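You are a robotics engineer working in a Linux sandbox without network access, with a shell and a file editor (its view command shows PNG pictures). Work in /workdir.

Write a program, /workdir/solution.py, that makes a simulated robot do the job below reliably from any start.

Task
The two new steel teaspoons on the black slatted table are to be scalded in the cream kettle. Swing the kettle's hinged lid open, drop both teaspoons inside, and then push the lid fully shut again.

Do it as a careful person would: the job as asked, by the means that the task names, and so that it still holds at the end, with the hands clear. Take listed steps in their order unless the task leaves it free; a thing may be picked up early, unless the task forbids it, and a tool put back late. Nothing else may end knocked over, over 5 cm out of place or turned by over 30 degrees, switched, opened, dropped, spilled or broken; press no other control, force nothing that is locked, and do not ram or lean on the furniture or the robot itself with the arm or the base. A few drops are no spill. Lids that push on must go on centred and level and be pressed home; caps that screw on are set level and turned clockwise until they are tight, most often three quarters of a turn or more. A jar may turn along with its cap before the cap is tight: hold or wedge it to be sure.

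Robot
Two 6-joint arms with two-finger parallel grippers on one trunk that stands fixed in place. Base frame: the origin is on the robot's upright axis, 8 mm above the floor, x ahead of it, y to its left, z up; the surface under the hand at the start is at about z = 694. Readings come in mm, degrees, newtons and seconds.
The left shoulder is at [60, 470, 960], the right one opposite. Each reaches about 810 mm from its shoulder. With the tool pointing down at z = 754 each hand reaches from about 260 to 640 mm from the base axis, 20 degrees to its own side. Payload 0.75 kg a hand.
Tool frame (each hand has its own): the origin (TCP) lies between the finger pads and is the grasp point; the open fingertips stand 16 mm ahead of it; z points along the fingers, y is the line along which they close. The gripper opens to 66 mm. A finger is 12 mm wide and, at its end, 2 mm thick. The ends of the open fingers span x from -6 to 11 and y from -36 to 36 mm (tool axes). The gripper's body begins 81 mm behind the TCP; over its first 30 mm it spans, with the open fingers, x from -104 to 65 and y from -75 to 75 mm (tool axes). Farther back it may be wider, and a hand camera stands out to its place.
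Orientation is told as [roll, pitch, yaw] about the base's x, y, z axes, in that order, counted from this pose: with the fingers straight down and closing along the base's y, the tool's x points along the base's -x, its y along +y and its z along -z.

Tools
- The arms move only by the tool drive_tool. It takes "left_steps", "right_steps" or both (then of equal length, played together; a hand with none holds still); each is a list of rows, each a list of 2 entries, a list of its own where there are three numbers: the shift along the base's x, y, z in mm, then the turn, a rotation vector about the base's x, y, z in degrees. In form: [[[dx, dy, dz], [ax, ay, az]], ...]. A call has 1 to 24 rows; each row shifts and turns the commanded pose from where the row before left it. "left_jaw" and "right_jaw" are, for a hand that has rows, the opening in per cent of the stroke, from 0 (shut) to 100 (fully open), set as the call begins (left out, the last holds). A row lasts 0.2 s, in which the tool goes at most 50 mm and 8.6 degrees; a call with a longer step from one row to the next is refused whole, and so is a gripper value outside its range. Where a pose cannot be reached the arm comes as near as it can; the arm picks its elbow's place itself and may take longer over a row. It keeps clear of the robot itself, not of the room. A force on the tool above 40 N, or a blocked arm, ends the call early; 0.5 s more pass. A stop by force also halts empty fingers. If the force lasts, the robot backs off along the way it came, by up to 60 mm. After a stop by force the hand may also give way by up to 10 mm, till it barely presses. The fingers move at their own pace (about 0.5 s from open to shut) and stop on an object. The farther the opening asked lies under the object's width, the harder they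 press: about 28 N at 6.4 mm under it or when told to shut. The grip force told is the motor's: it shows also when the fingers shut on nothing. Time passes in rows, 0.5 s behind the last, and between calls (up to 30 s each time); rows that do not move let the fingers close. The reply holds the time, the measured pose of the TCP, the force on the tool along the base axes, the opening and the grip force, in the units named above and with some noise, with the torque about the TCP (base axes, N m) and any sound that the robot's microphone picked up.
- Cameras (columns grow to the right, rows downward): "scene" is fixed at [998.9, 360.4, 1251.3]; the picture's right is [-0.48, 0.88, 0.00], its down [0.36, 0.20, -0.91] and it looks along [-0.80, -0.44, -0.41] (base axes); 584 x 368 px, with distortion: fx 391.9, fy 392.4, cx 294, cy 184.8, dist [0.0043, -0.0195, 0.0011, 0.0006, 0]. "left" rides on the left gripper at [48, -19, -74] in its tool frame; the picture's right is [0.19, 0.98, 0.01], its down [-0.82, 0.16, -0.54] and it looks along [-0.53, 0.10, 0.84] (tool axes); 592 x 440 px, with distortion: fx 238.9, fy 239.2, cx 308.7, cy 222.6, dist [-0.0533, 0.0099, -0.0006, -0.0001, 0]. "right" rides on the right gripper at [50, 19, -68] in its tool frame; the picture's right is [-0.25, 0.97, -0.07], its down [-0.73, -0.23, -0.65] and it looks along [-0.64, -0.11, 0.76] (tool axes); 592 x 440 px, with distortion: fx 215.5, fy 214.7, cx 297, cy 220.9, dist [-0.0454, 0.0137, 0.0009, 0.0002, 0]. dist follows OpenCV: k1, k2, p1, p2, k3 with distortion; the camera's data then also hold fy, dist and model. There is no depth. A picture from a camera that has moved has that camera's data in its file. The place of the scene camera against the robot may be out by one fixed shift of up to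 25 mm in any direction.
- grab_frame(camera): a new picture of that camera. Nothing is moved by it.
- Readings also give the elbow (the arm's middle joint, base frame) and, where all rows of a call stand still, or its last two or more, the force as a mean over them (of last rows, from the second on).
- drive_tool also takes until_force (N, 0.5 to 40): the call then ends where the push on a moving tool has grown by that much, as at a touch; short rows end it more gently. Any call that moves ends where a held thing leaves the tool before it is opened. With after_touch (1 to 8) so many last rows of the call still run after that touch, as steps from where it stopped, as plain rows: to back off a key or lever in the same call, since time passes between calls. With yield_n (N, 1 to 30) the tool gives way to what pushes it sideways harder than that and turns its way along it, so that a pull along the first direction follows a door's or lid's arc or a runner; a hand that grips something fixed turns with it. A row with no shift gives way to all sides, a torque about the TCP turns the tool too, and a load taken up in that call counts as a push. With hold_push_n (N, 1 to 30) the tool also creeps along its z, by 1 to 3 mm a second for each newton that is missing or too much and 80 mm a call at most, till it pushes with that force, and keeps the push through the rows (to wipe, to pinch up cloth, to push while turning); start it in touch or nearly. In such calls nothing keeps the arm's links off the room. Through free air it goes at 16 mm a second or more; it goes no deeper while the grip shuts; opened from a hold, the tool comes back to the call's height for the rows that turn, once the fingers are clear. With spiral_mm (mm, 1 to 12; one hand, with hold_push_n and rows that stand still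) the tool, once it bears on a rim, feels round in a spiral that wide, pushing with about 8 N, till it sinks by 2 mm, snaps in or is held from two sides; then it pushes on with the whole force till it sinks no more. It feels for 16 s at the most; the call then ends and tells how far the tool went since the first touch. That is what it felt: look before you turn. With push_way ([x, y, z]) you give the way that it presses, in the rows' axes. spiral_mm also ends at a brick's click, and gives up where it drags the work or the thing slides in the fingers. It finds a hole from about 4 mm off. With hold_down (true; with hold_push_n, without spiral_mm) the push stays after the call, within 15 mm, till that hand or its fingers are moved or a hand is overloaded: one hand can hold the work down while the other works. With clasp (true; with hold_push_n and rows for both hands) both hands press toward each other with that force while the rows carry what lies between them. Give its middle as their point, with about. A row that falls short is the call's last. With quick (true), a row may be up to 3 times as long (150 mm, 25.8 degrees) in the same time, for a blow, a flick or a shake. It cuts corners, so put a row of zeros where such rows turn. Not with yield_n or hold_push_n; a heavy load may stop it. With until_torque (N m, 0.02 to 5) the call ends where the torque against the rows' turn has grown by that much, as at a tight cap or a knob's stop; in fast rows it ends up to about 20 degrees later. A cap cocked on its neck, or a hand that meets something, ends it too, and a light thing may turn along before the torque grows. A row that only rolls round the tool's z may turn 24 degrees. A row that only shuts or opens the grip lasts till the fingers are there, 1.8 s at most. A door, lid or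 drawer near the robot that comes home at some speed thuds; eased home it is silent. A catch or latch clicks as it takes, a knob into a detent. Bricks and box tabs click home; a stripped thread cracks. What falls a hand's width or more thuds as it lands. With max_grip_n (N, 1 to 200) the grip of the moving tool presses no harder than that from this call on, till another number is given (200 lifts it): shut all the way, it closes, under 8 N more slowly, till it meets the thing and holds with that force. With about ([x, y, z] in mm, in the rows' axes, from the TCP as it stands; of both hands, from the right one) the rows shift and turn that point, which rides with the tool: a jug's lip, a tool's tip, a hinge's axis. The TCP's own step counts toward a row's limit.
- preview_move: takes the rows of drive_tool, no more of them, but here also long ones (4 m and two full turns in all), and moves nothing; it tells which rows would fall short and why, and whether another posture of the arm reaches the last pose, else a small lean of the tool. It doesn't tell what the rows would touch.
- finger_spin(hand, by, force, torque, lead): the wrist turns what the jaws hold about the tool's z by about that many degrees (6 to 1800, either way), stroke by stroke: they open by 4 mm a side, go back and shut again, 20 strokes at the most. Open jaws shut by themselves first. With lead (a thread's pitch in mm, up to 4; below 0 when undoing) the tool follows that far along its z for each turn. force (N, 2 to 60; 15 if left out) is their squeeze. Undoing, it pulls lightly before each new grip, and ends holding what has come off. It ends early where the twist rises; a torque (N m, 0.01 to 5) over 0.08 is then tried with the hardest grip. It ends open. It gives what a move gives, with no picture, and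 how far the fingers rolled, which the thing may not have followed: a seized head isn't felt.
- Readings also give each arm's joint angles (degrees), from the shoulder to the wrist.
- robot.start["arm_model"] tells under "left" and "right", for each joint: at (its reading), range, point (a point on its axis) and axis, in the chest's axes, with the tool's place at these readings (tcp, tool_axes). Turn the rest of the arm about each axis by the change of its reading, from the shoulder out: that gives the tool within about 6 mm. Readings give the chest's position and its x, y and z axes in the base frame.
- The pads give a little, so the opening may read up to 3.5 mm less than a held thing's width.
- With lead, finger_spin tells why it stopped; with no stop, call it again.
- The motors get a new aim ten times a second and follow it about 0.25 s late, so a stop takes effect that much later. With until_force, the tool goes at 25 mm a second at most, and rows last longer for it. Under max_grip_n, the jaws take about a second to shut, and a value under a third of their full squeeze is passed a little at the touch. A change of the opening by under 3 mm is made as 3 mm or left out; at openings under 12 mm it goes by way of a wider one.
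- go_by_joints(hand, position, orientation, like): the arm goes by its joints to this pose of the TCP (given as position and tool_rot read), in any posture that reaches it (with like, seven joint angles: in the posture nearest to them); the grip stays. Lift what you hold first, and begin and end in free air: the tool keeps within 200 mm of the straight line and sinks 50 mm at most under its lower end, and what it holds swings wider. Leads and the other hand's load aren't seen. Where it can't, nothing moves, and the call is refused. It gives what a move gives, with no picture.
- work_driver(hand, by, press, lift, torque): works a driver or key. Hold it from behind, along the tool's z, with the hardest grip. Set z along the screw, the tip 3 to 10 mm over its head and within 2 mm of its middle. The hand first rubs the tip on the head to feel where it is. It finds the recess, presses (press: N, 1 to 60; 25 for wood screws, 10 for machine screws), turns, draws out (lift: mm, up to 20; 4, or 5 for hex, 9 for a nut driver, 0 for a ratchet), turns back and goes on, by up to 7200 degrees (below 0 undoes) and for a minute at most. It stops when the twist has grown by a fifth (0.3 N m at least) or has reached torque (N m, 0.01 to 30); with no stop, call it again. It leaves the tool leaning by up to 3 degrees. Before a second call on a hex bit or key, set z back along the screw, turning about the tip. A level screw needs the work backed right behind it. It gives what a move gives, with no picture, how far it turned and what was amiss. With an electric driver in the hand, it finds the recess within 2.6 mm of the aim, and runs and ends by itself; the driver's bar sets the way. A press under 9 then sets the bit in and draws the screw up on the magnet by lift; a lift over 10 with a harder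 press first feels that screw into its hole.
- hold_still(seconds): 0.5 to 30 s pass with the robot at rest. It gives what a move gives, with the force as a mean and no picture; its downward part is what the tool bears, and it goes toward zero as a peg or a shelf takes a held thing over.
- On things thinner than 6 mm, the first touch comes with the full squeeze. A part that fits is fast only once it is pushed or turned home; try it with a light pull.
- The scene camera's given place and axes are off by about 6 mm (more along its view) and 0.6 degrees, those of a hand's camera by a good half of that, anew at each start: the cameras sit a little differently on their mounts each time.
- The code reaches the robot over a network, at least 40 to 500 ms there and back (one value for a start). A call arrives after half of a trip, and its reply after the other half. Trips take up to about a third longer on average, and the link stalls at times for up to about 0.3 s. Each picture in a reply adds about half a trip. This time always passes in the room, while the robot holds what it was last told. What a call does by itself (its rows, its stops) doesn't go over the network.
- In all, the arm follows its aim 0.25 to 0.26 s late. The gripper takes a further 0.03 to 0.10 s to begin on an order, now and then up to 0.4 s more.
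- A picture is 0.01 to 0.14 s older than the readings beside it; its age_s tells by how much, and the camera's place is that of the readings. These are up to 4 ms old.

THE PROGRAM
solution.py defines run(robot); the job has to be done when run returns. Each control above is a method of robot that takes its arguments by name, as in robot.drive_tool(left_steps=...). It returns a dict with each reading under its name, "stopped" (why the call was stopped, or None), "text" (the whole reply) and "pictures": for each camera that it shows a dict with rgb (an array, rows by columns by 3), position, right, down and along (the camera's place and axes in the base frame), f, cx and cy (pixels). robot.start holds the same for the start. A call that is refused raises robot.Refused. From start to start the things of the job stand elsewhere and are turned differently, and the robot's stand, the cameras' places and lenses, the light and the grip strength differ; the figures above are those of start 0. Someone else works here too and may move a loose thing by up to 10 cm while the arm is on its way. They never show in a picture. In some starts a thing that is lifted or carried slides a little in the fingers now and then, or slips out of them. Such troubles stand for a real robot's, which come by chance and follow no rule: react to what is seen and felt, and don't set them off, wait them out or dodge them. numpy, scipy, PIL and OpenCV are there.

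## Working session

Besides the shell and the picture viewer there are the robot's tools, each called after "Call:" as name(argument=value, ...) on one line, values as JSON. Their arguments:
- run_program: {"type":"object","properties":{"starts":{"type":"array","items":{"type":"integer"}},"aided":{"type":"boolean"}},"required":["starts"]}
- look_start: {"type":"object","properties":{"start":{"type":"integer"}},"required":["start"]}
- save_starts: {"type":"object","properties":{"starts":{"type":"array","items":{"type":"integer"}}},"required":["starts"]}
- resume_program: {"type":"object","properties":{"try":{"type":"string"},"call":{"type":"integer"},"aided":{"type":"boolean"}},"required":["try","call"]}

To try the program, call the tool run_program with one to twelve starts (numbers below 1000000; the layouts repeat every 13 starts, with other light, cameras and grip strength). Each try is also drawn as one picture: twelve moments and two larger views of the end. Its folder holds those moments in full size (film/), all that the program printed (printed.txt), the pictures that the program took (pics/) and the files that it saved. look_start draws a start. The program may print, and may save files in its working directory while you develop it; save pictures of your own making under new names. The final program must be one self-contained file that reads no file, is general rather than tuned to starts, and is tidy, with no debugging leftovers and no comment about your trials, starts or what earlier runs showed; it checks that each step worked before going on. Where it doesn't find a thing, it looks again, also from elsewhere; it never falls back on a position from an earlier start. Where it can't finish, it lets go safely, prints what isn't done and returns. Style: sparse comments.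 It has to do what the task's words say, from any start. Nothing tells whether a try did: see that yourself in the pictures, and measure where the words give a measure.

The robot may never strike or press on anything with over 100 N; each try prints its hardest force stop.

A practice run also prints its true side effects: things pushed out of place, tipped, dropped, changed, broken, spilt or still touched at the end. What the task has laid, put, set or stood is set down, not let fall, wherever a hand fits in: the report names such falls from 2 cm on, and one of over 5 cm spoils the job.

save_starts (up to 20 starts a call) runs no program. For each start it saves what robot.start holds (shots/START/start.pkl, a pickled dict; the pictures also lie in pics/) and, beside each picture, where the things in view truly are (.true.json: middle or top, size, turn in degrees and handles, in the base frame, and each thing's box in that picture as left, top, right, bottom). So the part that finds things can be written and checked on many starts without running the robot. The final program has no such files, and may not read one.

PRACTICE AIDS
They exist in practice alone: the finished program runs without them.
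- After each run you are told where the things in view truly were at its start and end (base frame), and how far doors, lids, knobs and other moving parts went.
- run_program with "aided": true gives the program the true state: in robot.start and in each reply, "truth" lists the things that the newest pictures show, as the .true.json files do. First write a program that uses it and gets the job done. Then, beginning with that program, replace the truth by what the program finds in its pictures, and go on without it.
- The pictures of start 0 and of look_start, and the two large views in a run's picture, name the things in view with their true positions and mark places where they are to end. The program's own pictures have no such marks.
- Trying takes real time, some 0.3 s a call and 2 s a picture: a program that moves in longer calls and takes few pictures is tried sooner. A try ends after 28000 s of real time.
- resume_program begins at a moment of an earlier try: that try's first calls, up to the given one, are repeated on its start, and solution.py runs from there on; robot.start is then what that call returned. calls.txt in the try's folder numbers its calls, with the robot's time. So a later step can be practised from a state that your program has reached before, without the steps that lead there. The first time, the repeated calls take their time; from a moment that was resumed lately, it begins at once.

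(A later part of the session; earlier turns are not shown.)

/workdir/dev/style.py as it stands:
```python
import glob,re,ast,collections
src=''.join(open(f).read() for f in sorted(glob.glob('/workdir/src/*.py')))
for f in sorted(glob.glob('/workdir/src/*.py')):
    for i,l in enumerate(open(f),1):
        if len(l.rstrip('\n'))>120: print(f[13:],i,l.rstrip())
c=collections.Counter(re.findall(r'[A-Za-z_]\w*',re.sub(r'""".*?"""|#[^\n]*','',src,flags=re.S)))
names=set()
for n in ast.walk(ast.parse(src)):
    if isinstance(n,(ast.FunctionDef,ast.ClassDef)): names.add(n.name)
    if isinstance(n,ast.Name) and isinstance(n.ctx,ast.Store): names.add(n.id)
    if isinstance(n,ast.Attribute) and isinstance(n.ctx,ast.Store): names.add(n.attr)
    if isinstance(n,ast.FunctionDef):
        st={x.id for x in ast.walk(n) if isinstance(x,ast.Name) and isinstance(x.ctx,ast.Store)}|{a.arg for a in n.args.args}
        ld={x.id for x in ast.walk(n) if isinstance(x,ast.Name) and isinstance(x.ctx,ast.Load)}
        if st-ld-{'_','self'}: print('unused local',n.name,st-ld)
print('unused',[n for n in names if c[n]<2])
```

```bash
cd /workdir && cat src/f_plan.py src/g_rig.py
```

```text
# Choosing poses

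KNOB_IN_TOOL = np.array([3.5, 0.0, 5.0])
HANDLE_IN_TOOL = np.array([3.5, 0.0, 3.0])
HANDLE = np.array([84.0, 0.0, 178.0])
SPOUT = np.array([-66.0, 0.0, 196.0])
KNOB_OPENING, HANDLE_OPENING, SPOON_OPENING, DROP_OPENING = 45.0, 52.0, 28.0, 46.0
SPOON_IN_SIGHT = np.array([-30.0, 0.0, 95.0])
SPOON_GRIP = -15.0
HOLDING_BACK = 55.0
KNOB_REACH = 750.0
RELAY_COST = 2.5


def shortfall(value, wanted):
    """A cost that starts below the wanted margin and forbids a negative one."""
    return np.where(value < 0, np.inf, (np.maximum(wanted - value, 0) / wanted) ** 2)


def from_balls(points, middles, radii):
    return (length(points[..., None, :] - middles) - radii).min(-1)


def pose_cost(arm, p, R, obstacle, opening=None, load=()):
    cost = shortfall(arm.ease(p, R), 15)
    ok = np.isfinite(cost)
    cost[ok] += shortfall(arm.clearance(arm.joints(p[ok], R[ok]), obstacle, opening, load) - 5, 20)
    return cost


def knob_pose(kettle, hold, angle, back=0.0):
    """The tool on the knob. A hold is its twist, its lean against the lid, and how that changes as the lid opens."""
    twist, lean, change = np.transpose(hold)
    R = kettle.lid_axes(angle) @ pointing(twist, lean + change * angle / LID_OPEN)
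    return kettle.on_lid(KNOB, angle) - R @ (KNOB_IN_TOOL + back * UP), R


def knob_holds(arm, kettle, top):
    """Costs and holds for swinging the lid between shut and that angle, best first.

    A knob that has to turn in the fingers drags the kettle along, and a stretched arm has little feel.
    """
    changes = span(50, 10)
    twist, lean, change = grid(np.arange(-180, 180, 15), span(60, 10), changes).T
    holds = np.stack([twist, lean, change], 1)
    cost = (change / 40) ** 2 + np.sin(np.radians(twist)) ** 2 * (top / 400 + np.abs(change) / 50)
    cost += 0.6 * (lean / 60) ** 2 + 0.6 * ((lean + change) / 70) ** 4
    q = np.array([arm.joints(*knob_pose(kettle, holds, angle)) for angle in np.linspace(0, top + 3, 7)])
    cost += shortfall(60 - np.abs(np.diff(q, axis=0)).max((0, 2)), 30) + 2 * shortfall(q[0, :, 2] - 48, 24)
    for angle, back in [(0, 50), (top, 45)] + [(angle, 0) for angle in np.linspace(0, top, int(top / 30) + 2)]:
        ok = np.isfinite(cost)
        cost[ok] += pose_cost(arm, *knob_pose(kettle, holds[ok], angle, back), kettle.with_lid(angle).distance)
    best = cost.reshape(-1, len(changes)).argmin(1) + np.arange(0, len(cost), len(changes))
    best = best[np.argsort(cost[best])]
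    return cost[best], holds[best]


def plan_swing(arms, kettle, top):
    """The cost, the arm and its hold."""
    options = [(costs[0], arm, holds[0]) for arm in arms for costs, holds in [knob_holds(arm, kettle, top)]]
    return min(options, key=lambda option: option[0])


def spout_pose(kettle, R, back=0.0):
    """The tool with its tips on the spout, R being in the kettle's axes."""
    return kettle.p + kettle.R @ SPOUT - kettle.R @ R @ FINGERTIP + back * UP, kettle.R @ R


def handle_pose(kettle, R, back=0.0):
    return kettle.p + kettle.R @ HANDLE - kettle.R @ R @ (HANDLE_IN_TOOL + back * UP), kettle.R @ R


def slant_cost(R):
    """Fingers down and camera up is best."""
    return 0.3 * (1 + R[:, 2, 2]) + 0.1 * (1 - R[:, 2, 0]) ** 2


def spout_ways(arm, kettle):
    yaw, lean, spin = grid(span(90, 10), np.arange(20, 61, 10), [0, 90, 180, 270]).T
    ways = pointing(yaw, lean) @ about("z", spin)
    cost = sum(pose_cost(arm, *spout_pose(kettle, ways, back), kettle.distance) for back in (0, HOLDING_BACK))
    off_lid = arm.clearance(arm.joints(*spout_pose(kettle, ways, -6)), lambda points: kettle.from_lid(points, 8), 0)
    return cost + slant_cost(ways) + shortfall(off_lid - 6, 10), ways


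def plan_opening(arms, kettle, limit=np.inf):
    """Which arm swings the lid and how, and how the other one holds the spout down; None if that costs over limit."""
    plan = None
    for holder, puller in (arms, arms[::-1]):
        if length((kettle.p - puller.shoulder)[:2]) > KNOB_REACH:
            continue
        cost, ways = spout_ways(holder, kettle)
        if cost.min() >= limit:
            continue
        q = np.stack([holder.joints(*spout_pose(kettle, ways, back)) for back in (0, HOLDING_BACK)], 1)
        for hold_cost, hold in zip(*knob_holds(puller, kettle, LID_OPEN)):
            ok = np.flatnonzero(hold_cost + cost < limit)
            if not len(ok):
                break
            sweep = [puller.joints(*knob_pose(kettle, hold, angle, back))
                     for angle, back in ((0, 0), (LID_AJAR, 0), (0, 50))]
            middles, radii = puller.balls(np.array(sweep), KNOB_OPENING)
            room = holder.clearance(q[ok], lambda points: from_balls(points, np.vstack(middles), np.tile(radii, 3)), 0)
            total = hold_cost + cost[ok] + shortfall(room.min(1) - 5, 30)
            if total.min() < limit:
                limit, plan = total.min(), (puller, hold, holder, ways[ok[total.argmin()]])
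    return plan


def plan_slide(arms, kettle, goal):
    """The arm and its way of pinching the handle to slide the kettle to goal, or None."""
    roll, flip, lean = grid(span(50, 10), [0, 180], span(50, 10)).T
    ways, options = about("x", roll) @ pointing(flip, lean), []
    poses = [handle_pose(kettle.toward(goal, share), ways) for share in np.linspace(0, 1, 11)]
    poses += [handle_pose(end, ways, HOLDING_BACK) for end in (kettle, goal)]
    for arm in arms:
        cost = slant_cost(ways) + pose_cost(arm, *poses[0], kettle.distance)
        cost += np.max([pose_cost(arm, *pose, lambda points: points[..., 2]) for pose in poses], 0)
        options.append((-cost.min(), arm, ways[cost.argmin()]))
    merit, arm, way = best_first(options)[0]
    return (arm, way) if np.isfinite(merit) else None


def handier_place(arms, kettle, table, obstacles):
    """The nearest free place where the arms can open the kettle and, if possible, the far one can fill it."""
    far, fallback = max(arms, key=lambda arm: length(arm.shoulder - kettle.p)), None
    moves = grid(np.arange(10, 261, 25), span(80, 20), span(140, 20))
    for distance, veer, spin in moves[np.argsort(length(moves / [50, 70, 40]))]:
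        goal = Kettle(*(kettle.p + distance * heading(bearing(far.shoulder - kettle.p) + veer))[:2], kettle.yaw + spin)
        room = [kettle.toward(goal, share).from_body(obstacles).min(initial=20) for share in np.linspace(0, 1, 10)]
        if table.from_edge(goal.p) < min(table.from_edge(kettle.p), 80) or min(room) < room[0] - 1:
            continue
        fills = plan_drop(far, goal.with_lid(LID_OPEN), spoon_balls(np.zeros(4)))[0] < 0.8 * RELAY_COST
        if (fills or not fallback) and plan_opening(arms, goal, 1.3) and plan_slide(arms, kettle, goal):
            if fills:
                return goal
            fallback = goal
    return fallback


def plan_look(arm, target, distance, worth, obstacle):
    """The cost and pose of a look at target; worth rates cameras by their places and a test of what they see."""
    yaw, lean, side, aim = grid(np.arange(-180, 180, 15), np.arange(-30, 81, 10), span(30, 15), [5, 17, 29]).T
    R = pointing(yaw, lean, side)
    p = target - (R @ (arm.eye.p + distance * about("y", -aim)[..., 2])[..., None])[..., 0]
    cost = pose_cost(arm, p, R, obstacle, STROKE) + (arm.joints(p, R)[:, 5] / 300) ** 2
    p, R, cost = (values[np.isfinite(cost)] for values in (p, R, cost))
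    if not len(cost):
        return np.inf, None, None
    cost -= 5 * worth(p + R @ arm.eye.p, lambda points: arm.eye.sees((points - p[:, None]) @ R))
    return cost.min(), p[cost.argmin()], R[cost.argmin()]


def clear_sight(cameras, cells, kettle):
    """How well each camera resolves each spot of the table, from 0 to 1, the kettle hiding some."""
    rays = cameras[:, None] - cells
    hidden = [length((cells + rays * z / rays[..., 2:] - kettle.p)[..., :2]) < 85 for z in (0, 100, 200)]
    return np.minimum(rays[..., 2] * 450 ** 2 / length(rays) ** 3, 1) * ~np.any(hidden, 0)


def spoon_pose(place, hold):
    """The tool on a spoon's handle. A hold is its flip and twist against the spoon, its lean and its sideways tilt."""
    (x, y, yaw), (flip, twist, lean, side) = np.transpose(place), np.transpose(hold)
    R = pointing(yaw + flip + twist, lean, side)
    lift = 3.0 + np.abs(R[..., 2, :2]) @ [5, SPOON_OPENING / 2 - 4]
    return np.stack(np.broadcast_arrays(x, y, lift), -1) + SPOON_GRIP * heading(yaw) - R @ FINGERTIP, R


def spoon_look_pose(place, hold):
    R = spoon_pose(place, hold)[1]
    return place * [1, 1, 0] - R @ SPOON_IN_SIGHT, R


def spoon_balls(hold):
    """Balls round a held spoon from its handle's end to its bowl, in tool axes."""
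    p, R = spoon_pose(np.zeros(3), hold * [1, 0, 1, 1])
    return np.column_stack([(SPOON_BALLS[:, :3] - p) @ R, SPOON_BALLS[:, 3]])


def spoon_cost(arm, place, hold, obstacle):
    p, R = spoon_pose(place, hold)
    cost = pose_cost(arm, p, R, obstacle, SPOON_OPENING) + pose_cost(arm, p, R, lambda points: points[..., 2] - 25)
    cost += pose_cost(arm, p + 40 * UP, R, obstacle, SPOON_OPENING)
    return cost + ((hold[..., 1:] / [40, 40, 18]) ** 2).sum(-1)


def spoon_holds(arm, place, obstacle):
    """The cost and the best hold for each way round."""
    best = []
    for flip in (0, 180):
        holds = grid([flip], span(40, 10), span(50, 5), span(20, 5))
        look_cost = pose_cost(arm, *spoon_look_pose(place, holds), obstacle, STROKE)
        cost = spoon_cost(arm, place, holds, obstacle) + np.minimum(look_cost, 3)
        best += [(cost.min(), holds[cost.argmin()])] if np.isfinite(cost.min()) else []
    return best


def plan_drop(arm, kettle, load):
    """The cost, the tool's places above and in the mouth, and its axes, with the spoon hanging steeply."""
    ahead = bearing(kettle.p - arm.shoulder)
    yaw, lean, spin = grid(ahead + span(90, 15), np.arange(20, 91, 10), np.arange(-180, 180, 15)).T
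    R = pointing(yaw, lean) @ about("z", spin)
    slope = np.degrees(np.arcsin(np.abs(R[:, 2] @ unit(load[-1, :3] - load[0, :3]))))
    i, dx, dy, depth = grid(np.flatnonzero(slope > 52), [-24, -12, 0, 12], span(24, 12), [8, 20, 35]).T
    R, slope = R[i.astype(int)], slope[i.astype(int)]
    ends = load[[0, -1], :3] @ inverse(R)
    p = kettle.p + np.stack([dx, dy, RIM + 8 - depth - ends[..., 2].min(1)], 1) @ kettle.R.T - ends.mean(1) * [1, 1, 0]
    above = p + (depth + 25)[:, None] * UP
    spread = length((p[:, None] + ends - kettle.p)[..., :2]).max(1)
    cost = shortfall(50 - spread, 35) + ((90 - slope) / 60) ** 2 + ((35 - depth) / 50) ** 2
    for place in (p, above):
        ok = np.isfinite(cost)
        cost[ok] += pose_cost(arm, place[ok], R[ok], kettle.distance, DROP_OPENING, load)
    best = cost.argmin()
    return cost[best], above[best], p[best], R[best]


def plan_relay(giver, taker, hold, kettle, table, obstacles):
    """A free place on the table where one arm can lay its spoon for the other, or None."""
    places = grid(np.arange(PLATFORM_FRONT + 100, 520, 20), span(200, 20), np.arange(-180, 180, 15))
    spoon = placed(SPOON_BALLS[:, :3], places)
    room = np.minimum(kettle.distance(spoon) - 20, table.from_edge(spoon) + 10)
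    if len(obstacles):
        room = np.minimum(room, cKDTree(obstacles).query(spoon)[0])
    cost = shortfall(room.min(1) - 25, 40) + 0.4 * np.cos(np.radians(places[:, 2])) ** 8
    places, cost = places[np.isfinite(cost)], cost[np.isfinite(cost)]
    cost += spoon_cost(giver, places, hold, kettle.distance)
    new_holds = grid([0, 180], [0], span(15, 15), [0])
    cost += np.min([spoon_cost(taker, places, new_hold, kettle.distance) for new_hold in new_holds], 0)
    return places[cost.argmin()] if np.isfinite(cost).any() else None


# Looking

TABLE_GUESS = 700.0
# Where to search: the middle and the reach, along and across the slats.
KETTLE_MIDDLE, KETTLE_REACH = (470, -60), (200, 360)
SPOON_MIDDLE, SPOON_REACH = (430, 20), (230, 460)
FARTHEST_SPOON = 630.0
KETTLE_SEEN, KETTLE_GLIMPSED = 0.09, 0.035
SPOON_SEEN, SPOON_GLIMPSED = 0.7, 0.5
SPOON_SURE, SPOON_LIKELY = 0.33, 0.12
EVERY_WAY = np.arange(-180, 180, 6)
EITHER_LID = LID_DOWN, LID_UP
SIGHTING_POSTURES = np.array([[0, 26, 55, -45, 100, -50], [-45, -4, 82, 0, 90, 0], [-72, 10, 78, 45, 95, 50]])


class Rig:
    """The arms, the cameras and what they have shown."""

    def __init__(self, robot):
        self.robot, self.reply = robot, robot.start
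        self.arms = [Arm(self, "left", TABLE_GUESS), Arm(self, "right", TABLE_GUESS)]
        self.scene = self.table = self.kettle = self.last_seen = self.home = self.likely = None
        self.handled, self.sounds = False, ""
        self.spoons, self.clutter = [], np.zeros((0, 3))

    def other(self, arm):
        return self.arms[arm is self.arms[0]]

    def from_things(self, points, arm):
        room = from_balls(points, *self.other(arm).bulk())
        return room if self.kettle is None else np.minimum(room, self.kettle.distance(points))

    def obstacles(self):
        return np.vstack([self.clutter, *(placed(np.vstack(spoon_outline()), place)[0] for place in self.spoons[:2])])

    def listen(self, reply):
        self.sounds += str(reply.get("heard") or "")
        return reply

    def grab(self, camera):
        return View(self.listen(self.robot.grab_frame(camera=camera))["pictures"][camera])

    def park(self, *arms):
        for arm in arms:
            p = np.array([330, 540 * arm.side, 420])
            if length(arm.p - p) > 40:
                arm.travel(p, pointing(75 * arm.side, 20))

    def find_table(self):
        """Take the slats' direction that the cameras back best, then level the scene camera on them."""
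        views = [self.grab(camera) for camera in ("left", "right", "scene")]
        fits = best_first(view.fit_slats(span(80, 0.5), 9, view.p[2] - TABLE_GUESS, 50) for view in views)
        if not fits[0][0]:
            raise Trouble("the slatted table is not seen")
        merits, yaws = np.transpose([(merit, bearing(axes[:, 0])) for merit, axes, _ in fits if merit])
        self.table = Table(yaws[np.argmax((np.abs(yaws - yaws[:, None]) < 15) @ merits)])
        self.park(*self.arms)
        self.scene = self.grab("scene")
        self.scene.p[2] -= TABLE_GUESS
        merit, axes, height = self.scene.fit_slats(self.table.yaw + span(8, 0.5), 2.5, self.scene.p[2], 50)
        if merit and length(axes[:2, 2]) < np.radians(2.5):
            self.table = Table(bearing(axes[:, 0]))
            self.scene.R, self.scene.p[2] = self.table.R @ axes.T @ self.scene.R, height
        self.likely = 400 * self.table.R[:, 0]

    def find_eye(self, arm):
        """Place the hand's camera against its fingers, and keep a margin round what they hide."""
        fits = []
        for lean in (20, 40, 0):
            if fits:
                arm.line(arm.p, pointing(75 * arm.side, lean))
            eye = self.grab(arm.name).in_tool(*arm.told)
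            fits = best_first([*fits, eye.find_mount(arm.opening)])
            if fits[0][0] > 0.42:
                break
        arm.eye, eye.p = eye, fits[0][1]
        eye.hide_fingers(arm.opening)
        eye.clear = cv2.erode(eye.clear, np.ones((31, 31)))

    def calibrate(self):
        self.find_table()
        fronts = []
        for arm in self.arms:
            self.find_eye(arm)
            for posture in SIGHTING_POSTURES:
                arm.travel(*arm.links(posture * [arm.side, 1, 1, arm.side, 1, arm.side])[2:])
                fronts.append(self.hand_view(arm).table_front(self.table.yaw))
            self.park(arm)
        if min(len(arm.sightings) for arm in self.arms) < 2:
            raise Trouble("a hand's camera does not see the slatted table")
        self.table.front = np.median(fronts)

    def scene_view(self):
        view = self.grab("scene")
        view.p, view.R = self.scene.p, self.scene.R
        for arm in self.arms if self.kettle else ():
            view.hide_balls(*arm.bulk(), self.kettle.p + 100 * UP)
        return view

    def hand_view(self, arm):
        """A picture referred to the table, which also tells how the arm truly stands."""
        view = self.grab(arm.name)
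        view.p, view.R = arm.eye.p, arm.eye.R
        view.hide_fingers(arm.opening)
        view.p, view.R = arm.camera(arm.q, arm.mount_turn)
        doubt = 40 if len(arm.sightings) < 3 else 12
        merit, axes, height = view.fit_slats(self.table.yaw + span(15, 0.5), 9, view.p[2], doubt)
        if merit and length(turn_of(self.table.R @ axes.T)) < 0.3 * doubt and abs(height - view.p[2]) < doubt:
            arm.learn(self.table.R @ axes.T @ view.R, height)
            view.p, view.R = arm.camera(arm.q, arm.mount_turn)
        view.hide_balls(*self.other(arm).bulk(), view.p + 500 * view.R[:, 2])
        return view

    def look_at(self, target, distance, worth, arms=None):
        def obstacle(points):
            if self.kettle is None:
                return points[..., 2] - 320
            return np.minimum(self.kettle.distance(points) - 30, points[..., 2] - 110)

        plans = [(*plan_look(arm, target, distance, worth, obstacle), arm) for arm in arms or self.arms]
        cost, p, R, arm = min(plans, key=lambda plan: plan[0])
        if not np.isfinite(cost):
            raise Trouble("there is no place to look from")
        self.park(self.other(arm))
        arm.travel(p, R)
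        arm.open_to(STROKE)
        return self.hand_view(arm)

    def look_at_kettle(self, kettle, distance, rise, arms=None):
        """A hand's view of the kettle's top from that many degrees above, rather from the spout's side."""
        top = kettle.p + RIM * UP
        handle = np.linspace([70, 0, 180], [125, 0, 170], 5)
        outline = kettle.p + np.vstack([top_outline(kettle.lid)[0][::6], handle]) @ kettle.R.T

        def worth(cameras, sees):
            toward = unit(cameras - top)
            too_steep = np.degrees(np.arcsin(toward[:, 2])) - rise
            return sees(outline).mean(1) - (too_steep / 45) ** 2 - 0.15 * toward @ kettle.R[:, 0]

        return self.look_at(top, distance, worth, arms)

    def locate_kettle(self):
        """Find the kettle and the state of its lid. Returns its x, y and height as the scene camera has them, or None.

        Only a hand's view from above tells spout and handle surely apart.
        """
        def in_both(near, lids):
            score, place, lid = fit_near(view, Kettle(*near[:3]), lids)
            support, spot, _ = find_kettle(scene, place, [44, 44], place[2:3], [[lid]])
            return score + support, Kettle(*place[:3], lid), spot[[0, 1, 3]] if support > KETTLE_GLIMPSED else None

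        self.park(*self.arms)
        scene = self.scene_view()
        score, place, lid = find_kettle(scene, self.table.place(*KETTLE_MIDDLE), KETTLE_REACH, EVERY_WAY, EITHER_LID)
        guesses = [Kettle(*place[:3], lid)] + [Kettle(*self.table.place(450, across)) for across in (-200, -20, 160)]
        self.kettle = guesses[0] if score > KETTLE_SEEN else self.kettle
        for guess in guesses:
            view = self.look_at_kettle(guess, 280, 55)
            first, second = best_first(find_kettle(view, guess.p, [130, 130], EVERY_WAY, [lids]) for lids in EITHER_LID)
            if first[0] > KETTLE_SEEN:
                break
        else:
            raise Trouble("the kettle is not found")
        places = first[1], second[1], [*first[1][:2], guess.yaw]
        totals, states, spots = zip(*(best_first(in_both(near, lids) for near in places)[0] for lids in EITHER_LID))
        if np.ptp(totals) < 0.035:
            self.kettle = states[1]
            view = self.look_at_kettle(self.kettle, 280, 30)
            totals = np.add(totals, [fit_near(view, state, [state.lid])[0] for state in states])
        self.kettle = states[np.argmax(totals)]
        return spots[np.argmax(totals)]

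    def agree_on_kettle(self):
        """Bring the three cameras in line with each other."""
        in_scene = self.locate_kettle()
        if in_scene is None:
            raise Trouble("the scene camera does not show the kettle")
        self.scene.p = self.scene.p + self.kettle.p - in_scene
        self.home = self.last_seen = self.kettle
        for arm in self.arms:
            self.align(arm, self.look_at_kettle(self.kettle, 240, 55, [arm]))
        if self.check_kettle() > 18:
            raise Trouble("the kettle has moved")

    def note_kettle(self, place):
        """Returns how far it stands from where it was last seen. If someone else moved it, its home moves along."""
        self.kettle = self.kettle.at(place)
        shift, self.last_seen = self.kettle.p - self.last_seen.p, self.kettle
        if length(shift) > 25 and not self.handled:
            self.home = self.home.at(self.home.p + shift)
        self.handled &= any(arm.way_out for arm in self.arms)
        return length(shift)

    def check_lid(self):
        """Whether the lid stands open."""
        in_scene = self.locate_kettle()
        if in_scene is None or length((in_scene - self.kettle.p)[:2]) > 30:
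            raise Trouble("the kettle has moved")
        self.note_kettle(in_scene)
        return self.kettle.open

    def check_kettle(self):
        """How far the scene camera shows the kettle to have moved."""
        view = self.scene_view()
        score, place, _ = refit(view, self.kettle, EITHER_LID[self.kettle.open])
        if score < KETTLE_GLIMPSED or (self.kettle.open and score < refit(view, self.kettle, LID_DOWN)[0] - 0.015):
            raise Trouble("the kettle or its lid is not as it was")
        return self.note_kettle(place)

    def align(self, arm, view):
        """Shift an arm's idea of where it is till its camera has the kettle in the right place."""
        score, place, lid = fit_near(view, self.kettle, EITHER_LID[self.kettle.open])
        weight = np.interp(score, [KETTLE_GLIMPSED, KETTLE_SEEN], [0, 1])
        arm.origin[:2] += weight * (place[:2] - self.kettle.p[:2])
        if weight > 0.5:
            self.kettle = Kettle(*self.kettle.p[:2], place[2], lid)

    def spoons_in(self, view, middle, reach):
        self.kettle.hide_in(view)
        return [(score, place) for score, place in find_spoons(view, middle, reach)
                if score > SPOON_GLIMPSED and place @ self.table.R[:, 0] < FARTHEST_SPOON]

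    def survey(self, wanted, least=SPOON_LIKELY):
        """Look over the table till that many teaspoons have shown clearly, and list the likely ones."""
        def worth(cameras, sees):
            return sees(cells) * clear_sight(cameras, cells, self.kettle) @ need / need.sum()

        self.park(*self.arms)
        area = self.table.place(*SPOON_MIDDLE), SPOON_REACH
        seen, self.clutter = [self.spoons_in(self.scene_view(), *area)], np.zeros((0, 3))
        cells = grid(np.arange(self.table.front, FARTHEST_SPOON, 30), span(450, 30), [0]) @ self.table.R.T
        need = 1 / (1 + (length(cells - self.likely) / 300) ** 4)
        for score, place in seen[0]:
            need += 20 * (score - SPOON_GLIMPSED) * (length(cells[:, :2] - place[:2]) < 90)
        need *= length(cells - self.kettle.p) > 85
        for _ in range(6):
            target = cells[(np.exp(-(length(cells - cells[:, None]) / 170) ** 2) @ need).argmax()]
            view = self.look_at(target, 380, worth)
            seen.append(self.spoons_in(view, *area))
            need *= 1 - 0.8 * (view.sees(cells[None]) * clear_sight(view.p[None], cells, self.kettle))[0]
            self.clutter = np.vstack([self.clutter, pale_things(view, *area)])
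            ranked = agreed(seen[::-1])
            if sum(weight > SPOON_SURE for weight, _ in ranked) >= wanted:
                break
        self.spoons = [place for weight, place in ranked if weight > least]
```

```bash
cd /workdir && cp -r src dev/src_v8 && cat src/*.py > solution.py && python -m py_compile solution.py && grep -n -i "truth\|pickle\|open(\|imwrite" solution.py; cd dev && python style.py; wc -l ../solution.py
```

```text
unused ['run']
1639 ../solution.py
```

Call:
run_program(starts=[200,201,202,203,204,205,206,207,208,209,210,211], aided=false)

```text
start 200: the program ran to its end; ended at 481 s after 200 calls; force stops 0; side effects: none; picture: runs/040_start200/film.png
truly, at the start (base frame, mm): kettle lid middle [488.0, -12.0, 902.0], turned to -0.0 degrees (shut 0.0, open 82.0); teaspoon middle [318.0, 114.0, 711.0], turned -79.0 degrees; kettle middle [488.0, -40.0, 802.0], turned -90.0 degrees; teaspoon middle [382.0, 246.0, 711.0], turned -74.0 degrees; paper cup middle [488.0, -570.0, 760.0], turned -87.0 degrees
truly, at the end (base frame, mm): kettle lid middle [488.0, -9.0, 902.0], turned to -0.0 degrees (shut 0.0, open 82.0); kettle middle [489.0, -37.0, 802.0], turned -88.0 degrees; paper cup middle [488.0, -570.0, 760.0], turned -87.0 degrees
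truly, parts that move: kettle lid turns from 0 (shut) to 82 (open) degrees: -0 at the start, -0 to 82 on the way, -0 at the end; kettle switch turns from 0 (shut) to 14 (open) degrees: -0 at the start, -0 to -0 on the way, 0 at the end
Done: check the cameras.
Done: find the kettle.
Done: find the teaspoons.
Done: open the lid.
Trying again: stopped in row 6 (left hand): the held thing left the tool
Done: drop both teaspoons in.
Done: push the lid shut.
Done: leave things in their places.

start 201: the program ran to its end; ended at 545 s after 206 calls; force stops 0; side effects: none; picture: runs/040_start201/film.png
truly, at the start (base frame, mm): kettle lid middle [437.0, -203.0, 909.0], turned to -0.0 degrees (shut 0.0, open 82.0); teaspoon middle [435.0, -49.0, 717.0], turned -26.0 degrees; kettle middle [465.0, -210.0, 808.0], turned -14.0 degrees; teaspoon middle [437.0, 118.0, 717.0], turned -42.0 degrees; kettle switch middle [465.0, -310.0, 732.0], turned to -0.0 degrees (shut 0.0, open 14.0); burnt milk pan middle [671.0, -535.0, 760.0], turned -95.0 degrees
truly, at the end (base frame, mm): kettle lid middle [442.0, -199.0, 909.0], turned to -0.0 degrees (shut 0.0, open 82.0); kettle middle [469.0, -207.0, 808.0], turned -17.0 degrees; teaspoon middle [436.0, -203.0, 731.0], turned -16.0 degrees; paper cup middle [446.0, -738.0, 766.0], turned -118.0 degrees
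truly, parts that move: kettle lid turns from 0 (shut) to 82 (open) degrees: -0 at the start, -0 to 81.9 on the way, -0 at the end; kettle switch turns from 0 (shut) to 14 (open) degrees: -0 at the start, -0 to -0 on the way, 0 at the end
Done: check the cameras.
Done: find the kettle.
Done: find the teaspoons.
Done: open the lid.
Trying again: stopped in row 5 (left hand): the held thing left the tool
Done: drop both teaspoons in.
Done: push the lid shut.
Done: leave things in their places.

start 202: the program ran to its end; ended at 561 s after 213 calls; force stops 0; side effects: none; picture: runs/040_start202/film.png
truly, at the start (base frame, mm): kettle lid middle [401.0, -64.0, 894.0], turned to -0.0 degrees (shut 0.0, open 82.0); teaspoon middle [297.0, 100.0, 702.0], turned -11.0 degrees; kettle middle [375.0, -54.0, 793.0], turned 160.0 degrees; teaspoon middle [419.0, 200.0, 702.0], turned -106.0 degrees; kettle switch middle [385.0, 45.0, 717.0], turned to -0.0 degrees (shut 0.0, open 14.0)
truly, at the end (base frame, mm): kettle lid middle [399.0, -61.0, 894.0], turned to -0.0 degrees (shut 0.0, open 82.0); kettle middle [373.0, -52.0, 793.0], turned 161.0 degrees; paper cup middle [379.0, -671.0, 751.0], turned -67.0 degrees
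truly, parts that move: kettle lid turns from 0 (shut) to 82 (open) degrees: -0 at the start, -0 to 81.9 on the way, -0 at the end; kettle switch turns from 0 (shut) to 14 (open) degrees: -0 at the start, -0 to -0 on the way, 0 at the end
Done: check the cameras.
Trying again: the kettle or its lid is not as it was
Trying again: the kettle or its lid is not as it was
Done: find the kettle.
Done: find the teaspoons.
Done: open the lid.
Done: drop both teaspoons in.
Done: push the lid shut.
Done: leave things in their places.

start 203: the program ran to its end; ended at 592 s after 229 calls; force stops 0; side effects: none; picture: runs/040_start203/film.png
truly, at the start (base frame, mm): kettle lid middle [544.0, -94.0, 908.0], turned to -0.0 degrees (shut 0.0, open 82.0); teaspoon middle [391.0, 63.0, 716.0], turned -35.0 degrees; kettle middle [530.0, -118.0, 807.0], turned -118.0 degrees; teaspoon middle [431.0, 274.0, 716.0], turned 73.0 degrees; paper cup middle [490.0, -550.0, 765.0], turned -88.0 degrees
truly, at the end (base frame, mm): kettle lid middle [577.0, -162.0, 908.0], turned to -0.0 degrees (shut 0.0, open 82.0); kettle middle [564.0, -187.0, 807.0], turned -116.0 degrees; teaspoon middle [581.0, -154.0, 733.0], turned -64.0 degrees; paper cup middle [490.0, -550.0, 765.0], turned -88.0 degrees
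truly, parts that move: kettle lid turns from 0 (shut) to 82 (open) degrees: -0 at the start, -0 to 82 on the way, -0 at the end; kettle switch turns from 0 (shut) to 14 (open) degrees: -0 at the start, -0 to -0 on the way, 0 at the end
Done: check the cameras.
Done: find the kettle.
Done: find the teaspoons.
Trying again: the kettle has moved
Done: open the lid.
Done: drop both teaspoons in.
Done: push the lid shut.
Done: leave things in their places.

start 204: the program ran to its end; ended at 581 s after 222 calls; force stops 0; side effects: none; picture: runs/040_start204/film.png
truly, at the start (base frame, mm): kettle lid middle [354.0, -170.0, 893.0], turned to -0.0 degrees (shut 0.0, open 82.0); teaspoon middle [399.0, 3.0, 702.0], turned 18.0 degrees; kettle middle [380.0, -179.0, 792.0], turned -18.0 degrees; teaspoon middle [376.0, 108.0, 702.0], turned -37.0 degrees; kettle switch middle [374.0, -278.0, 717.0], turned to -0.0 degrees (shut 0.0, open 14.0)
truly, at the end (base frame, mm): kettle lid middle [353.0, -173.0, 893.0], turned to -0.0 degrees (shut 0.0, open 82.0); kettle middle [381.0, -178.0, 792.0], turned -9.0 degrees; paper cup middle [408.0, -679.0, 751.0], turned -45.0 degrees
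truly, parts that move: kettle lid turns from 0 (shut) to 82 (open) degrees: -0 at the start, -0 to 82 on the way, -0 at the end; kettle switch turns from 0 (shut) to 14 (open) degrees: -0 at the start, -0 to -0 on the way, 0 at the end
Done: check the cameras.
Done: find the kettle.
Done: find the teaspoons.
Done: open the lid.
Done: drop both teaspoons in.
Done: push the lid shut.
Done: leave things in their places.

start 205: the program ran to its end; ended at 572 s after 223 calls; force stops 0; side effects: none; picture: runs/040_start205/film.png
truly, at the start (base frame, mm): kettle lid middle [450.0, -201.0, 904.0], turned to -0.0 degrees (shut 0.0, open 82.0); teaspoon middle [370.0, 98.0, 713.0], turned 104.0 degrees; kettle middle [454.0, -174.0, 803.0], turned 82.0 degrees; teaspoon middle [421.0, 276.0, 713.0], turned -101.0 degrees; kettle switch middle [553.0, -163.0, 727.0], turned to -0.0 degrees (shut 0.0, open 14.0)
truly, at the end (base frame, mm): kettle lid middle [446.0, -205.0, 904.0], turned to -0.0 degrees (shut 0.0, open 82.0); kettle middle [452.0, -178.0, 803.0], turned 79.0 degrees; teaspoon middle [456.0, -225.0, 727.0], turned 35.0 degrees; paper cup middle [471.0, -645.0, 762.0], turned -94.0 degrees
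truly, parts that move: kettle lid turns from 0 (shut) to 82 (open) degrees: -0 at the start, -0 to 82 on the way, -0 at the end; kettle switch turns from 0 (shut) to 14 (open) degrees: -0 at the start, -0 to -0 on the way, 0 at the end
Done: check the cameras.
Done: find the kettle.
Done: find the teaspoons.
Done: open the lid.
Done: drop both teaspoons in.
Done: push the lid shut.
Done: leave things in their places.

start 206: the program ran to its end; ended at 710 s after 263 calls; force stops 0; side effects: none; picture: runs/040_start206/film.png
truly, at the start (base frame, mm): kettle lid middle [418.0, -245.0, 892.0], turned to -0.0 degrees (shut 0.0, open 82.0); teaspoon middle [388.0, 4.0, 701.0], turned 156.0 degrees; kettle middle [390.0, -247.0, 792.0], turned -176.0 degrees; teaspoon middle [508.0, 23.0, 701.0], turned -98.0 degrees
truly, at the end (base frame, mm): kettle lid middle [413.0, -256.0, 892.0], turned to -0.0 degrees (shut 0.0, open 82.0); kettle middle [385.0, -257.0, 792.0], turned -176.0 degrees; paper cup middle [465.0, -685.0, 750.0], turned -73.0 degrees
truly, parts that move: kettle lid turns from 0 (shut) to 82 (open) degrees: -0 at the start, -0 to 82 on the way, -0 at the end; kettle switch turns from 0 (shut) to 14 (open) degrees: -0 at the start, -0 to -0 on the way, 0 at the end
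Done: check the cameras.
Done: find the kettle.
Done: find the teaspoons.
Done: open the lid.
Done: drop both teaspoons in.
Done: push the lid shut.
Done: leave things in their places.

start 207: the program ran to its end; ended at 478 s after 179 calls; force stops 0; side effects: none; picture: runs/040_start207/film.png
truly, at the start (base frame, mm): kettle lid middle [409.0, -189.0, 900.0], turned to -0.0 degrees (shut 0.0, open 82.0); teaspoon middle [392.0, 54.0, 709.0], turned -32.0 degrees; kettle middle [409.0, -217.0, 800.0], turned -89.0 degrees; teaspoon middle [353.0, 177.0, 709.0], turned 26.0 degrees; kettle switch middle [313.0, -242.0, 724.0], turned to -0.0 degrees (shut 0.0, open 14.0)
truly, at the end (base frame, mm): kettle lid middle [411.0, -191.0, 900.0], turned to -0.0 degrees (shut 0.0, open 82.0); teaspoon middle [427.0, -155.0, 783.0], turned -153.0 degrees; kettle middle [412.0, -219.0, 800.0], turned -87.0 degrees; paper cup middle [375.0, -591.0, 758.0], turned -105.0 degrees
truly, parts that move: kettle lid turns from 0 (shut) to 82 (open) degrees: -0 at the start, -0 to 82 on the way, -0 at the end; kettle switch turns from 0 (shut) to 14 (open) degrees: -0 at the start, -0 to -0 on the way, 0 at the end
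Done: check the cameras.
Done: find the kettle.
Done: find the teaspoons.
Done: open the lid.
Done: drop both teaspoons in.
Done: push the lid shut.
Done: leave things in their places.

start 208: the program ran to its end; ended at 634 s after 219 calls; force stops 0; side effects: none; picture: runs/040_start208/film.png
truly, at the start (base frame, mm): kettle lid middle [456.0, -113.0, 893.0], turned to -0.0 degrees (shut 0.0, open 82.0); teaspoon middle [457.0, 121.0, 701.0], turned 3.0 degrees; kettle middle [441.0, -90.0, 792.0], turned 123.0 degrees; teaspoon middle [329.0, 269.0, 701.0], turned 35.0 degrees; paper cup middle [473.0, -597.0, 750.0], turned -87.0 degrees
truly, at the end (base frame, mm): kettle lid middle [452.0, -115.0, 893.0], turned to -0.0 degrees (shut 0.0, open 82.0); kettle middle [438.0, -91.0, 792.0], turned 121.0 degrees; paper cup middle [473.0, -597.0, 750.0], turned -87.0 degrees
truly, parts that move: kettle lid turns from 0 (shut) to 82 (open) degrees: -0 at the start, -0 to 82 on the way, -0 at the end; kettle switch turns from 0 (shut) to 14 (open) degrees: -0 at the start, -0 to -0 on the way, 0 at the end
Done: check the cameras.
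Done: find the kettle.
Done: find the teaspoons.
Done: open the lid.
Done: drop both teaspoons in.
Done: push the lid shut.
Done: leave things in their places.

start 209: the program ran to its end; ended at 591 s after 231 calls; force stops 0; side effects: none; picture: runs/040_start209/film.png
truly, at the start (base frame, mm): kettle lid middle [367.0, -168.0, 894.0], turned to -0.0 degrees (shut 0.0, open 82.0); teaspoon middle [359.0, 71.0, 703.0], turned -68.0 degrees; kettle middle [391.0, -154.0, 793.0], turned 32.0 degrees; teaspoon middle [365.0, 280.0, 703.0], turned -1.0 degrees; kettle switch middle [462.0, -223.0, 718.0], turned to -0.0 degrees (shut 0.0, open 14.0)
truly, at the end (base frame, mm): kettle lid middle [363.0, -168.0, 894.0], turned to -0.0 degrees (shut 0.0, open 82.0); kettle middle [387.0, -153.0, 793.0], turned 33.0 degrees; paper cup middle [494.0, -580.0, 752.0], turned -51.0 degrees
truly, parts that move: kettle lid turns from 0 (shut) to 82 (open) degrees: -0 at the start, -0 to 82 on the way, -0 at the end; kettle switch turns from 0 (shut) to 14 (open) degrees: -0 at the start, -0 to -0 on the way, 0 at the end
Done: check the cameras.
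Done: find the kettle.
Done: find the teaspoons.
Done: open the lid.
Done: drop both teaspoons in.
Done: push the lid shut.
Done: leave things in their places.

start 210: the program ran to its end; ended at 644 s after 243 calls; force stops 0; side effects: none; picture: runs/040_start210/film.png
truly, at the start (base frame, mm): kettle lid middle [501.0, -285.0, 899.0], turned to -0.0 degrees (shut 0.0, open 82.0); teaspoon middle [417.0, -25.0, 707.0], turned 49.0 degrees; kettle middle [509.0, -258.0, 798.0], turned 75.0 degrees; teaspoon middle [414.0, 162.0, 707.0], turned -50.0 degrees; kettle switch middle [608.0, -260.0, 722.0], turned to -0.0 degrees (shut 0.0, open 14.0)
truly, at the end (base frame, mm): kettle lid middle [493.0, -218.0, 899.0], turned to -0.0 degrees (shut 0.0, open 82.0); teaspoon middle [491.0, -224.0, 724.0], turned -10.0 degrees; kettle middle [501.0, -191.0, 798.0], turned 74.0 degrees; teaspoon middle [492.0, -224.0, 721.0], turned 58.0 degrees; paper cup middle [408.0, -734.0, 756.0], turned -71.0 degrees
truly, parts that move: kettle lid turns from 0 (shut) to 82 (open) degrees: -0 at the start, -0 to 82 on the way, -0 at the end; kettle switch turns from 0 (shut) to 14 (open) degrees: -0 at the start, -0 to -0 on the way, 0 at the end
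Done: check the cameras.
Done: find the kettle.
Done: find the teaspoons.
Trying again: the kettle has moved
Done: open the lid.
Done: drop both teaspoons in.
Done: push the lid shut.
Done: leave things in their places.

start 211: the program ran to its end; ended at 570 s after 202 calls; force stops 0; side effects: none; picture: runs/040_start211/film.png
truly, at the start (base frame, mm): kettle lid middle [485.0, -35.0, 901.0], turned to -0.0 degrees (shut 0.0, open 82.0); teaspoon middle [382.0, 188.0, 709.0], turned -56.0 degrees; kettle middle [478.0, -62.0, 800.0], turned -104.0 degrees; teaspoon middle [306.0, 234.0, 709.0], turned -86.0 degrees; kettle switch middle [378.0, -62.0, 724.0], turned to -0.0 degrees (shut 0.0, open 14.0)
truly, at the end (base frame, mm): kettle lid middle [487.0, -33.0, 901.0], turned to -0.0 degrees (shut 0.0, open 82.0); teaspoon middle [490.0, -26.0, 723.0], turned 127.0 degrees; kettle middle [479.0, -60.0, 800.0], turned -105.0 degrees; teaspoon middle [490.0, -45.0, 768.0], turned 135.0 degrees
truly, parts that move: kettle lid turns from 0 (shut) to 82 (open) degrees: -0 at the start, -0 to 82 on the way, -0 at the end; kettle switch turns from 0 (shut) to 14 (open) degrees: -0 at the start, -0 to -0 on the way, 0 at the end
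Done: check the cameras.
Done: find the kettle.
Done: find the teaspoons.
Done: open the lid.
Trying again: the fingers missed the teaspoon
Trying again: the fingers missed the teaspoon
Done: drop both teaspoons in.
Done: push the lid shut.
Done: leave things in their places.
```

View /workdir/runs/040_start202/film.png

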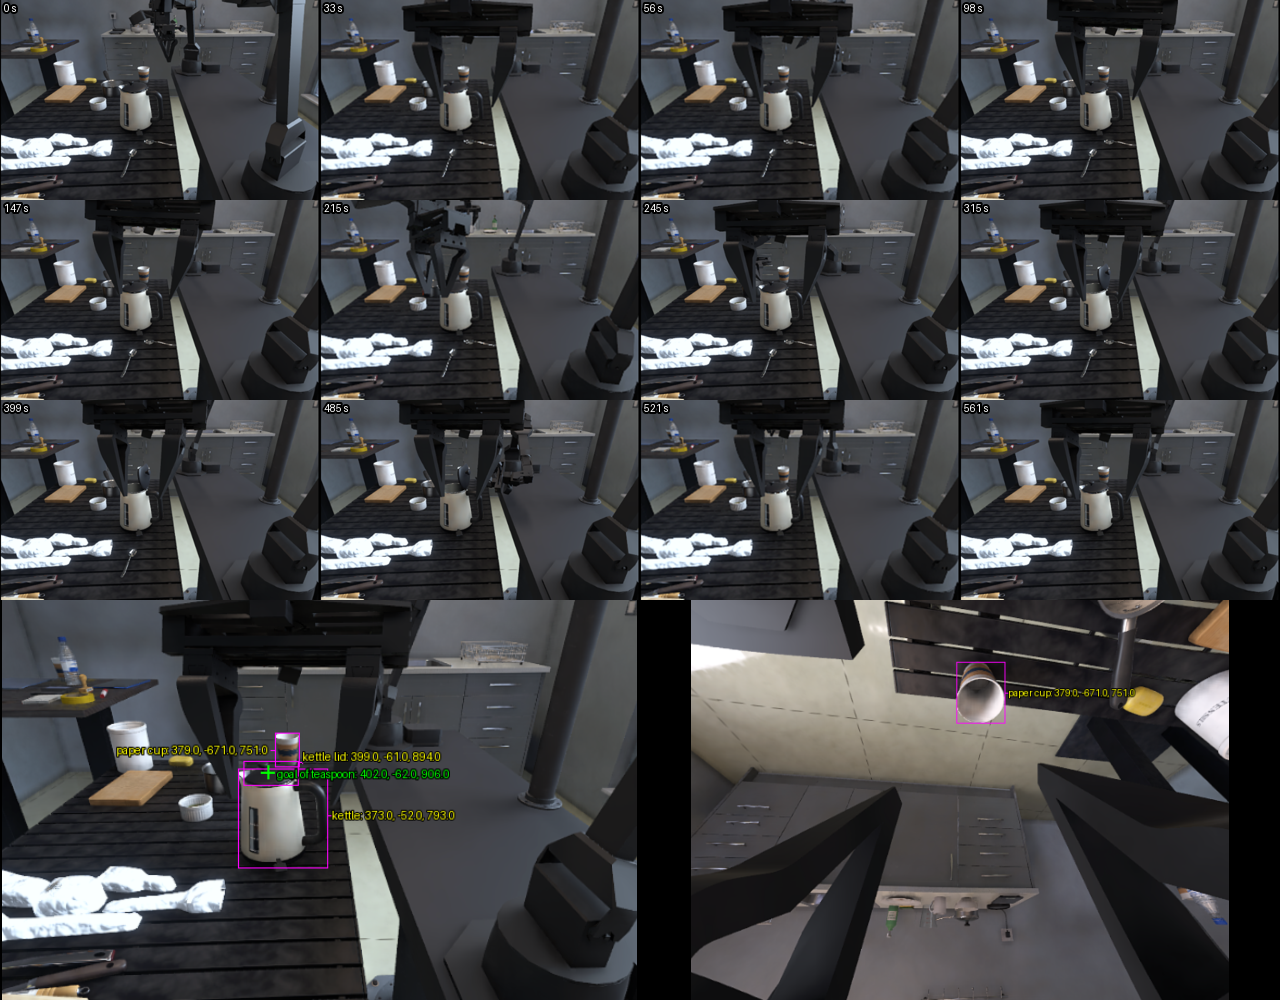

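```bash
cd /workdir && ls runs/040_start202 runs/040_start202/film; ls runs/040_start202/pics | head -80 | tr '\n' ' '; sed -n 1,90p runs/040_start202/calls.txt | cut -c1-110
```

```text
runs/040_start202:
calls.txt
film
film.png
pics
printed.txt
solution.py

runs/040_start202/film:
00_0s.png
01_33s.png
02_56s.png
03_98s.png
04_147s.png
05_215s.png
06_245s.png
07_315s.png
08_399s.png
09_485s.png
10_521s.png
11_561s.png
000_left.json 000_left.png 000_right.json 000_right.png 000_scene.json 000_scene.png 001_left.json 001_left.png 002_right.json 002_right.png 003_scene.json 003_scene.png 007_scene.json 007_scene.png 008_left.json 008_left.png 010_left.json 010_left.png 013_left.json 013_left.png 015_left.json 015_left.png 019_right.json 019_right.png 022_right.json 022_right.png 024_right.json 024_right.png 027_right.json 027_right.png 031_scene.json 031_scene.png 034_right.json 034_right.png 036_right.json 036_right.png 042_left.json 042_left.png 047_right.json 047_right.png 048_scene.json 048_scene.png 051_scene.json 051_scene.png 054_right.json 054_right.png 056_right.json 056_right.png 061_left.json 061_left.png 067_right.json 067_right.png 068_scene.json 068_scene.png 070_scene.json 070_scene.png 072_right.json 072_right.png 078_left.json 078_left.png 084_right.json 084_right.png 085_scene.json 085_scene.png 088_scene.json 088_scene.png 091_left.json 091_left.png 095_scene.json 095_scene.png 098_right.json 098_right.png 103_scene.json 103_scene.png 104_right.json 104_right.png 106_scene.json 106_scene.png 107_right.json 107_right.png 1 0.1 s grab_frame
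2 0.3 s grab_frame
3 0.5 s grab_frame
4 6.0 s drive_tool
5 10.0 s drive_tool
6 10.1 s grab_frame
7 10.4 s grab_frame
8 13.8 s drive_tool
9 13.9 s grab_frame
10 18.1 s drive_tool
11 18.2 s grab_frame
12 22.0 s drive_tool
13 22.1 s grab_frame
14 27.9 s drive_tool
15 29.5 s drive_tool
16 29.7 s grab_frame
17 32.9 s drive_tool
18 33.1 s grab_frame
19 37.3 s drive_tool
20 37.4 s grab_frame
21 41.2 s drive_tool
22 41.3 s grab_frame
23 47.1 s drive_tool
24 48.8 s drive_tool
25 48.9 s grab_frame
26 55.6 s drive_tool
27 55.7 s grab_frame
28 59.4 s drive_tool
29 59.5 s grab_frame
30 72.4 s drive_tool
31 78.1 s drive_tool
32 78.9 s drive_tool
33 79.1 s grab_frame
34 85.5 s drive_tool
35 86.5 s drive_tool
36 90.1 s drive_tool
37 90.2 s grab_frame
38 92.3 s grab_frame
39 97.9 s drive_tool
40 98.0 s grab_frame
41 104.6 s drive_tool
42 104.8 s grab_frame
43 108.3 s drive_tool
44 108.4 s grab_frame
45 122.5 s drive_tool
46 128.1 s drive_tool
47 128.9 s drive_tool
48 129.1 s grab_frame
49 135.7 s drive_tool
50 136.7 s drive_tool
51 140.2 s drive_tool
52 140.3 s grab_frame
53 141.7 s grab_frame
54 146.8 s drive_tool
55 146.9 s grab_frame
56 153.3 s drive_tool
57 153.4 s grab_frame
58 165.1 s drive_tool
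59 170.5 s drive_tool
60 174.2 s drive_tool
61 174.3 s grab_frame
62 180.2 s drive_tool
63 183.9 s drive_tool
64 189.3 s drive_tool
65 190.4 s drive_tool
66 190.6 s grab_frame
67 191.1 s grab_frame
68 197.1 s drive_tool
69 198.1 s drive_tool
70 198.3 s grab_frame
71 205.8 s drive_tool
72 207.8 s drive_tool
73 208.0 s grab_frame
74 215.3 s drive_tool
75 217.4 s drive_tool
76 217.5 s grab_frame
77 224.6 s drive_tool
78 226.0 s drive_tool
79 226.2 s grab_frame
80 238.9 s drive_tool
81 240.1 s drive_tool
82 242.0 s drive_tool
83 242.1 s grab_frame
84 243.0 s grab_frame
85 244.7 s drive_tool
86 244.8 s grab_frame
87 245.6 s grab_frame
88 247.3 s drive_tool
89 248.3 s drive_tool
90 249.4 s drive_tool
```

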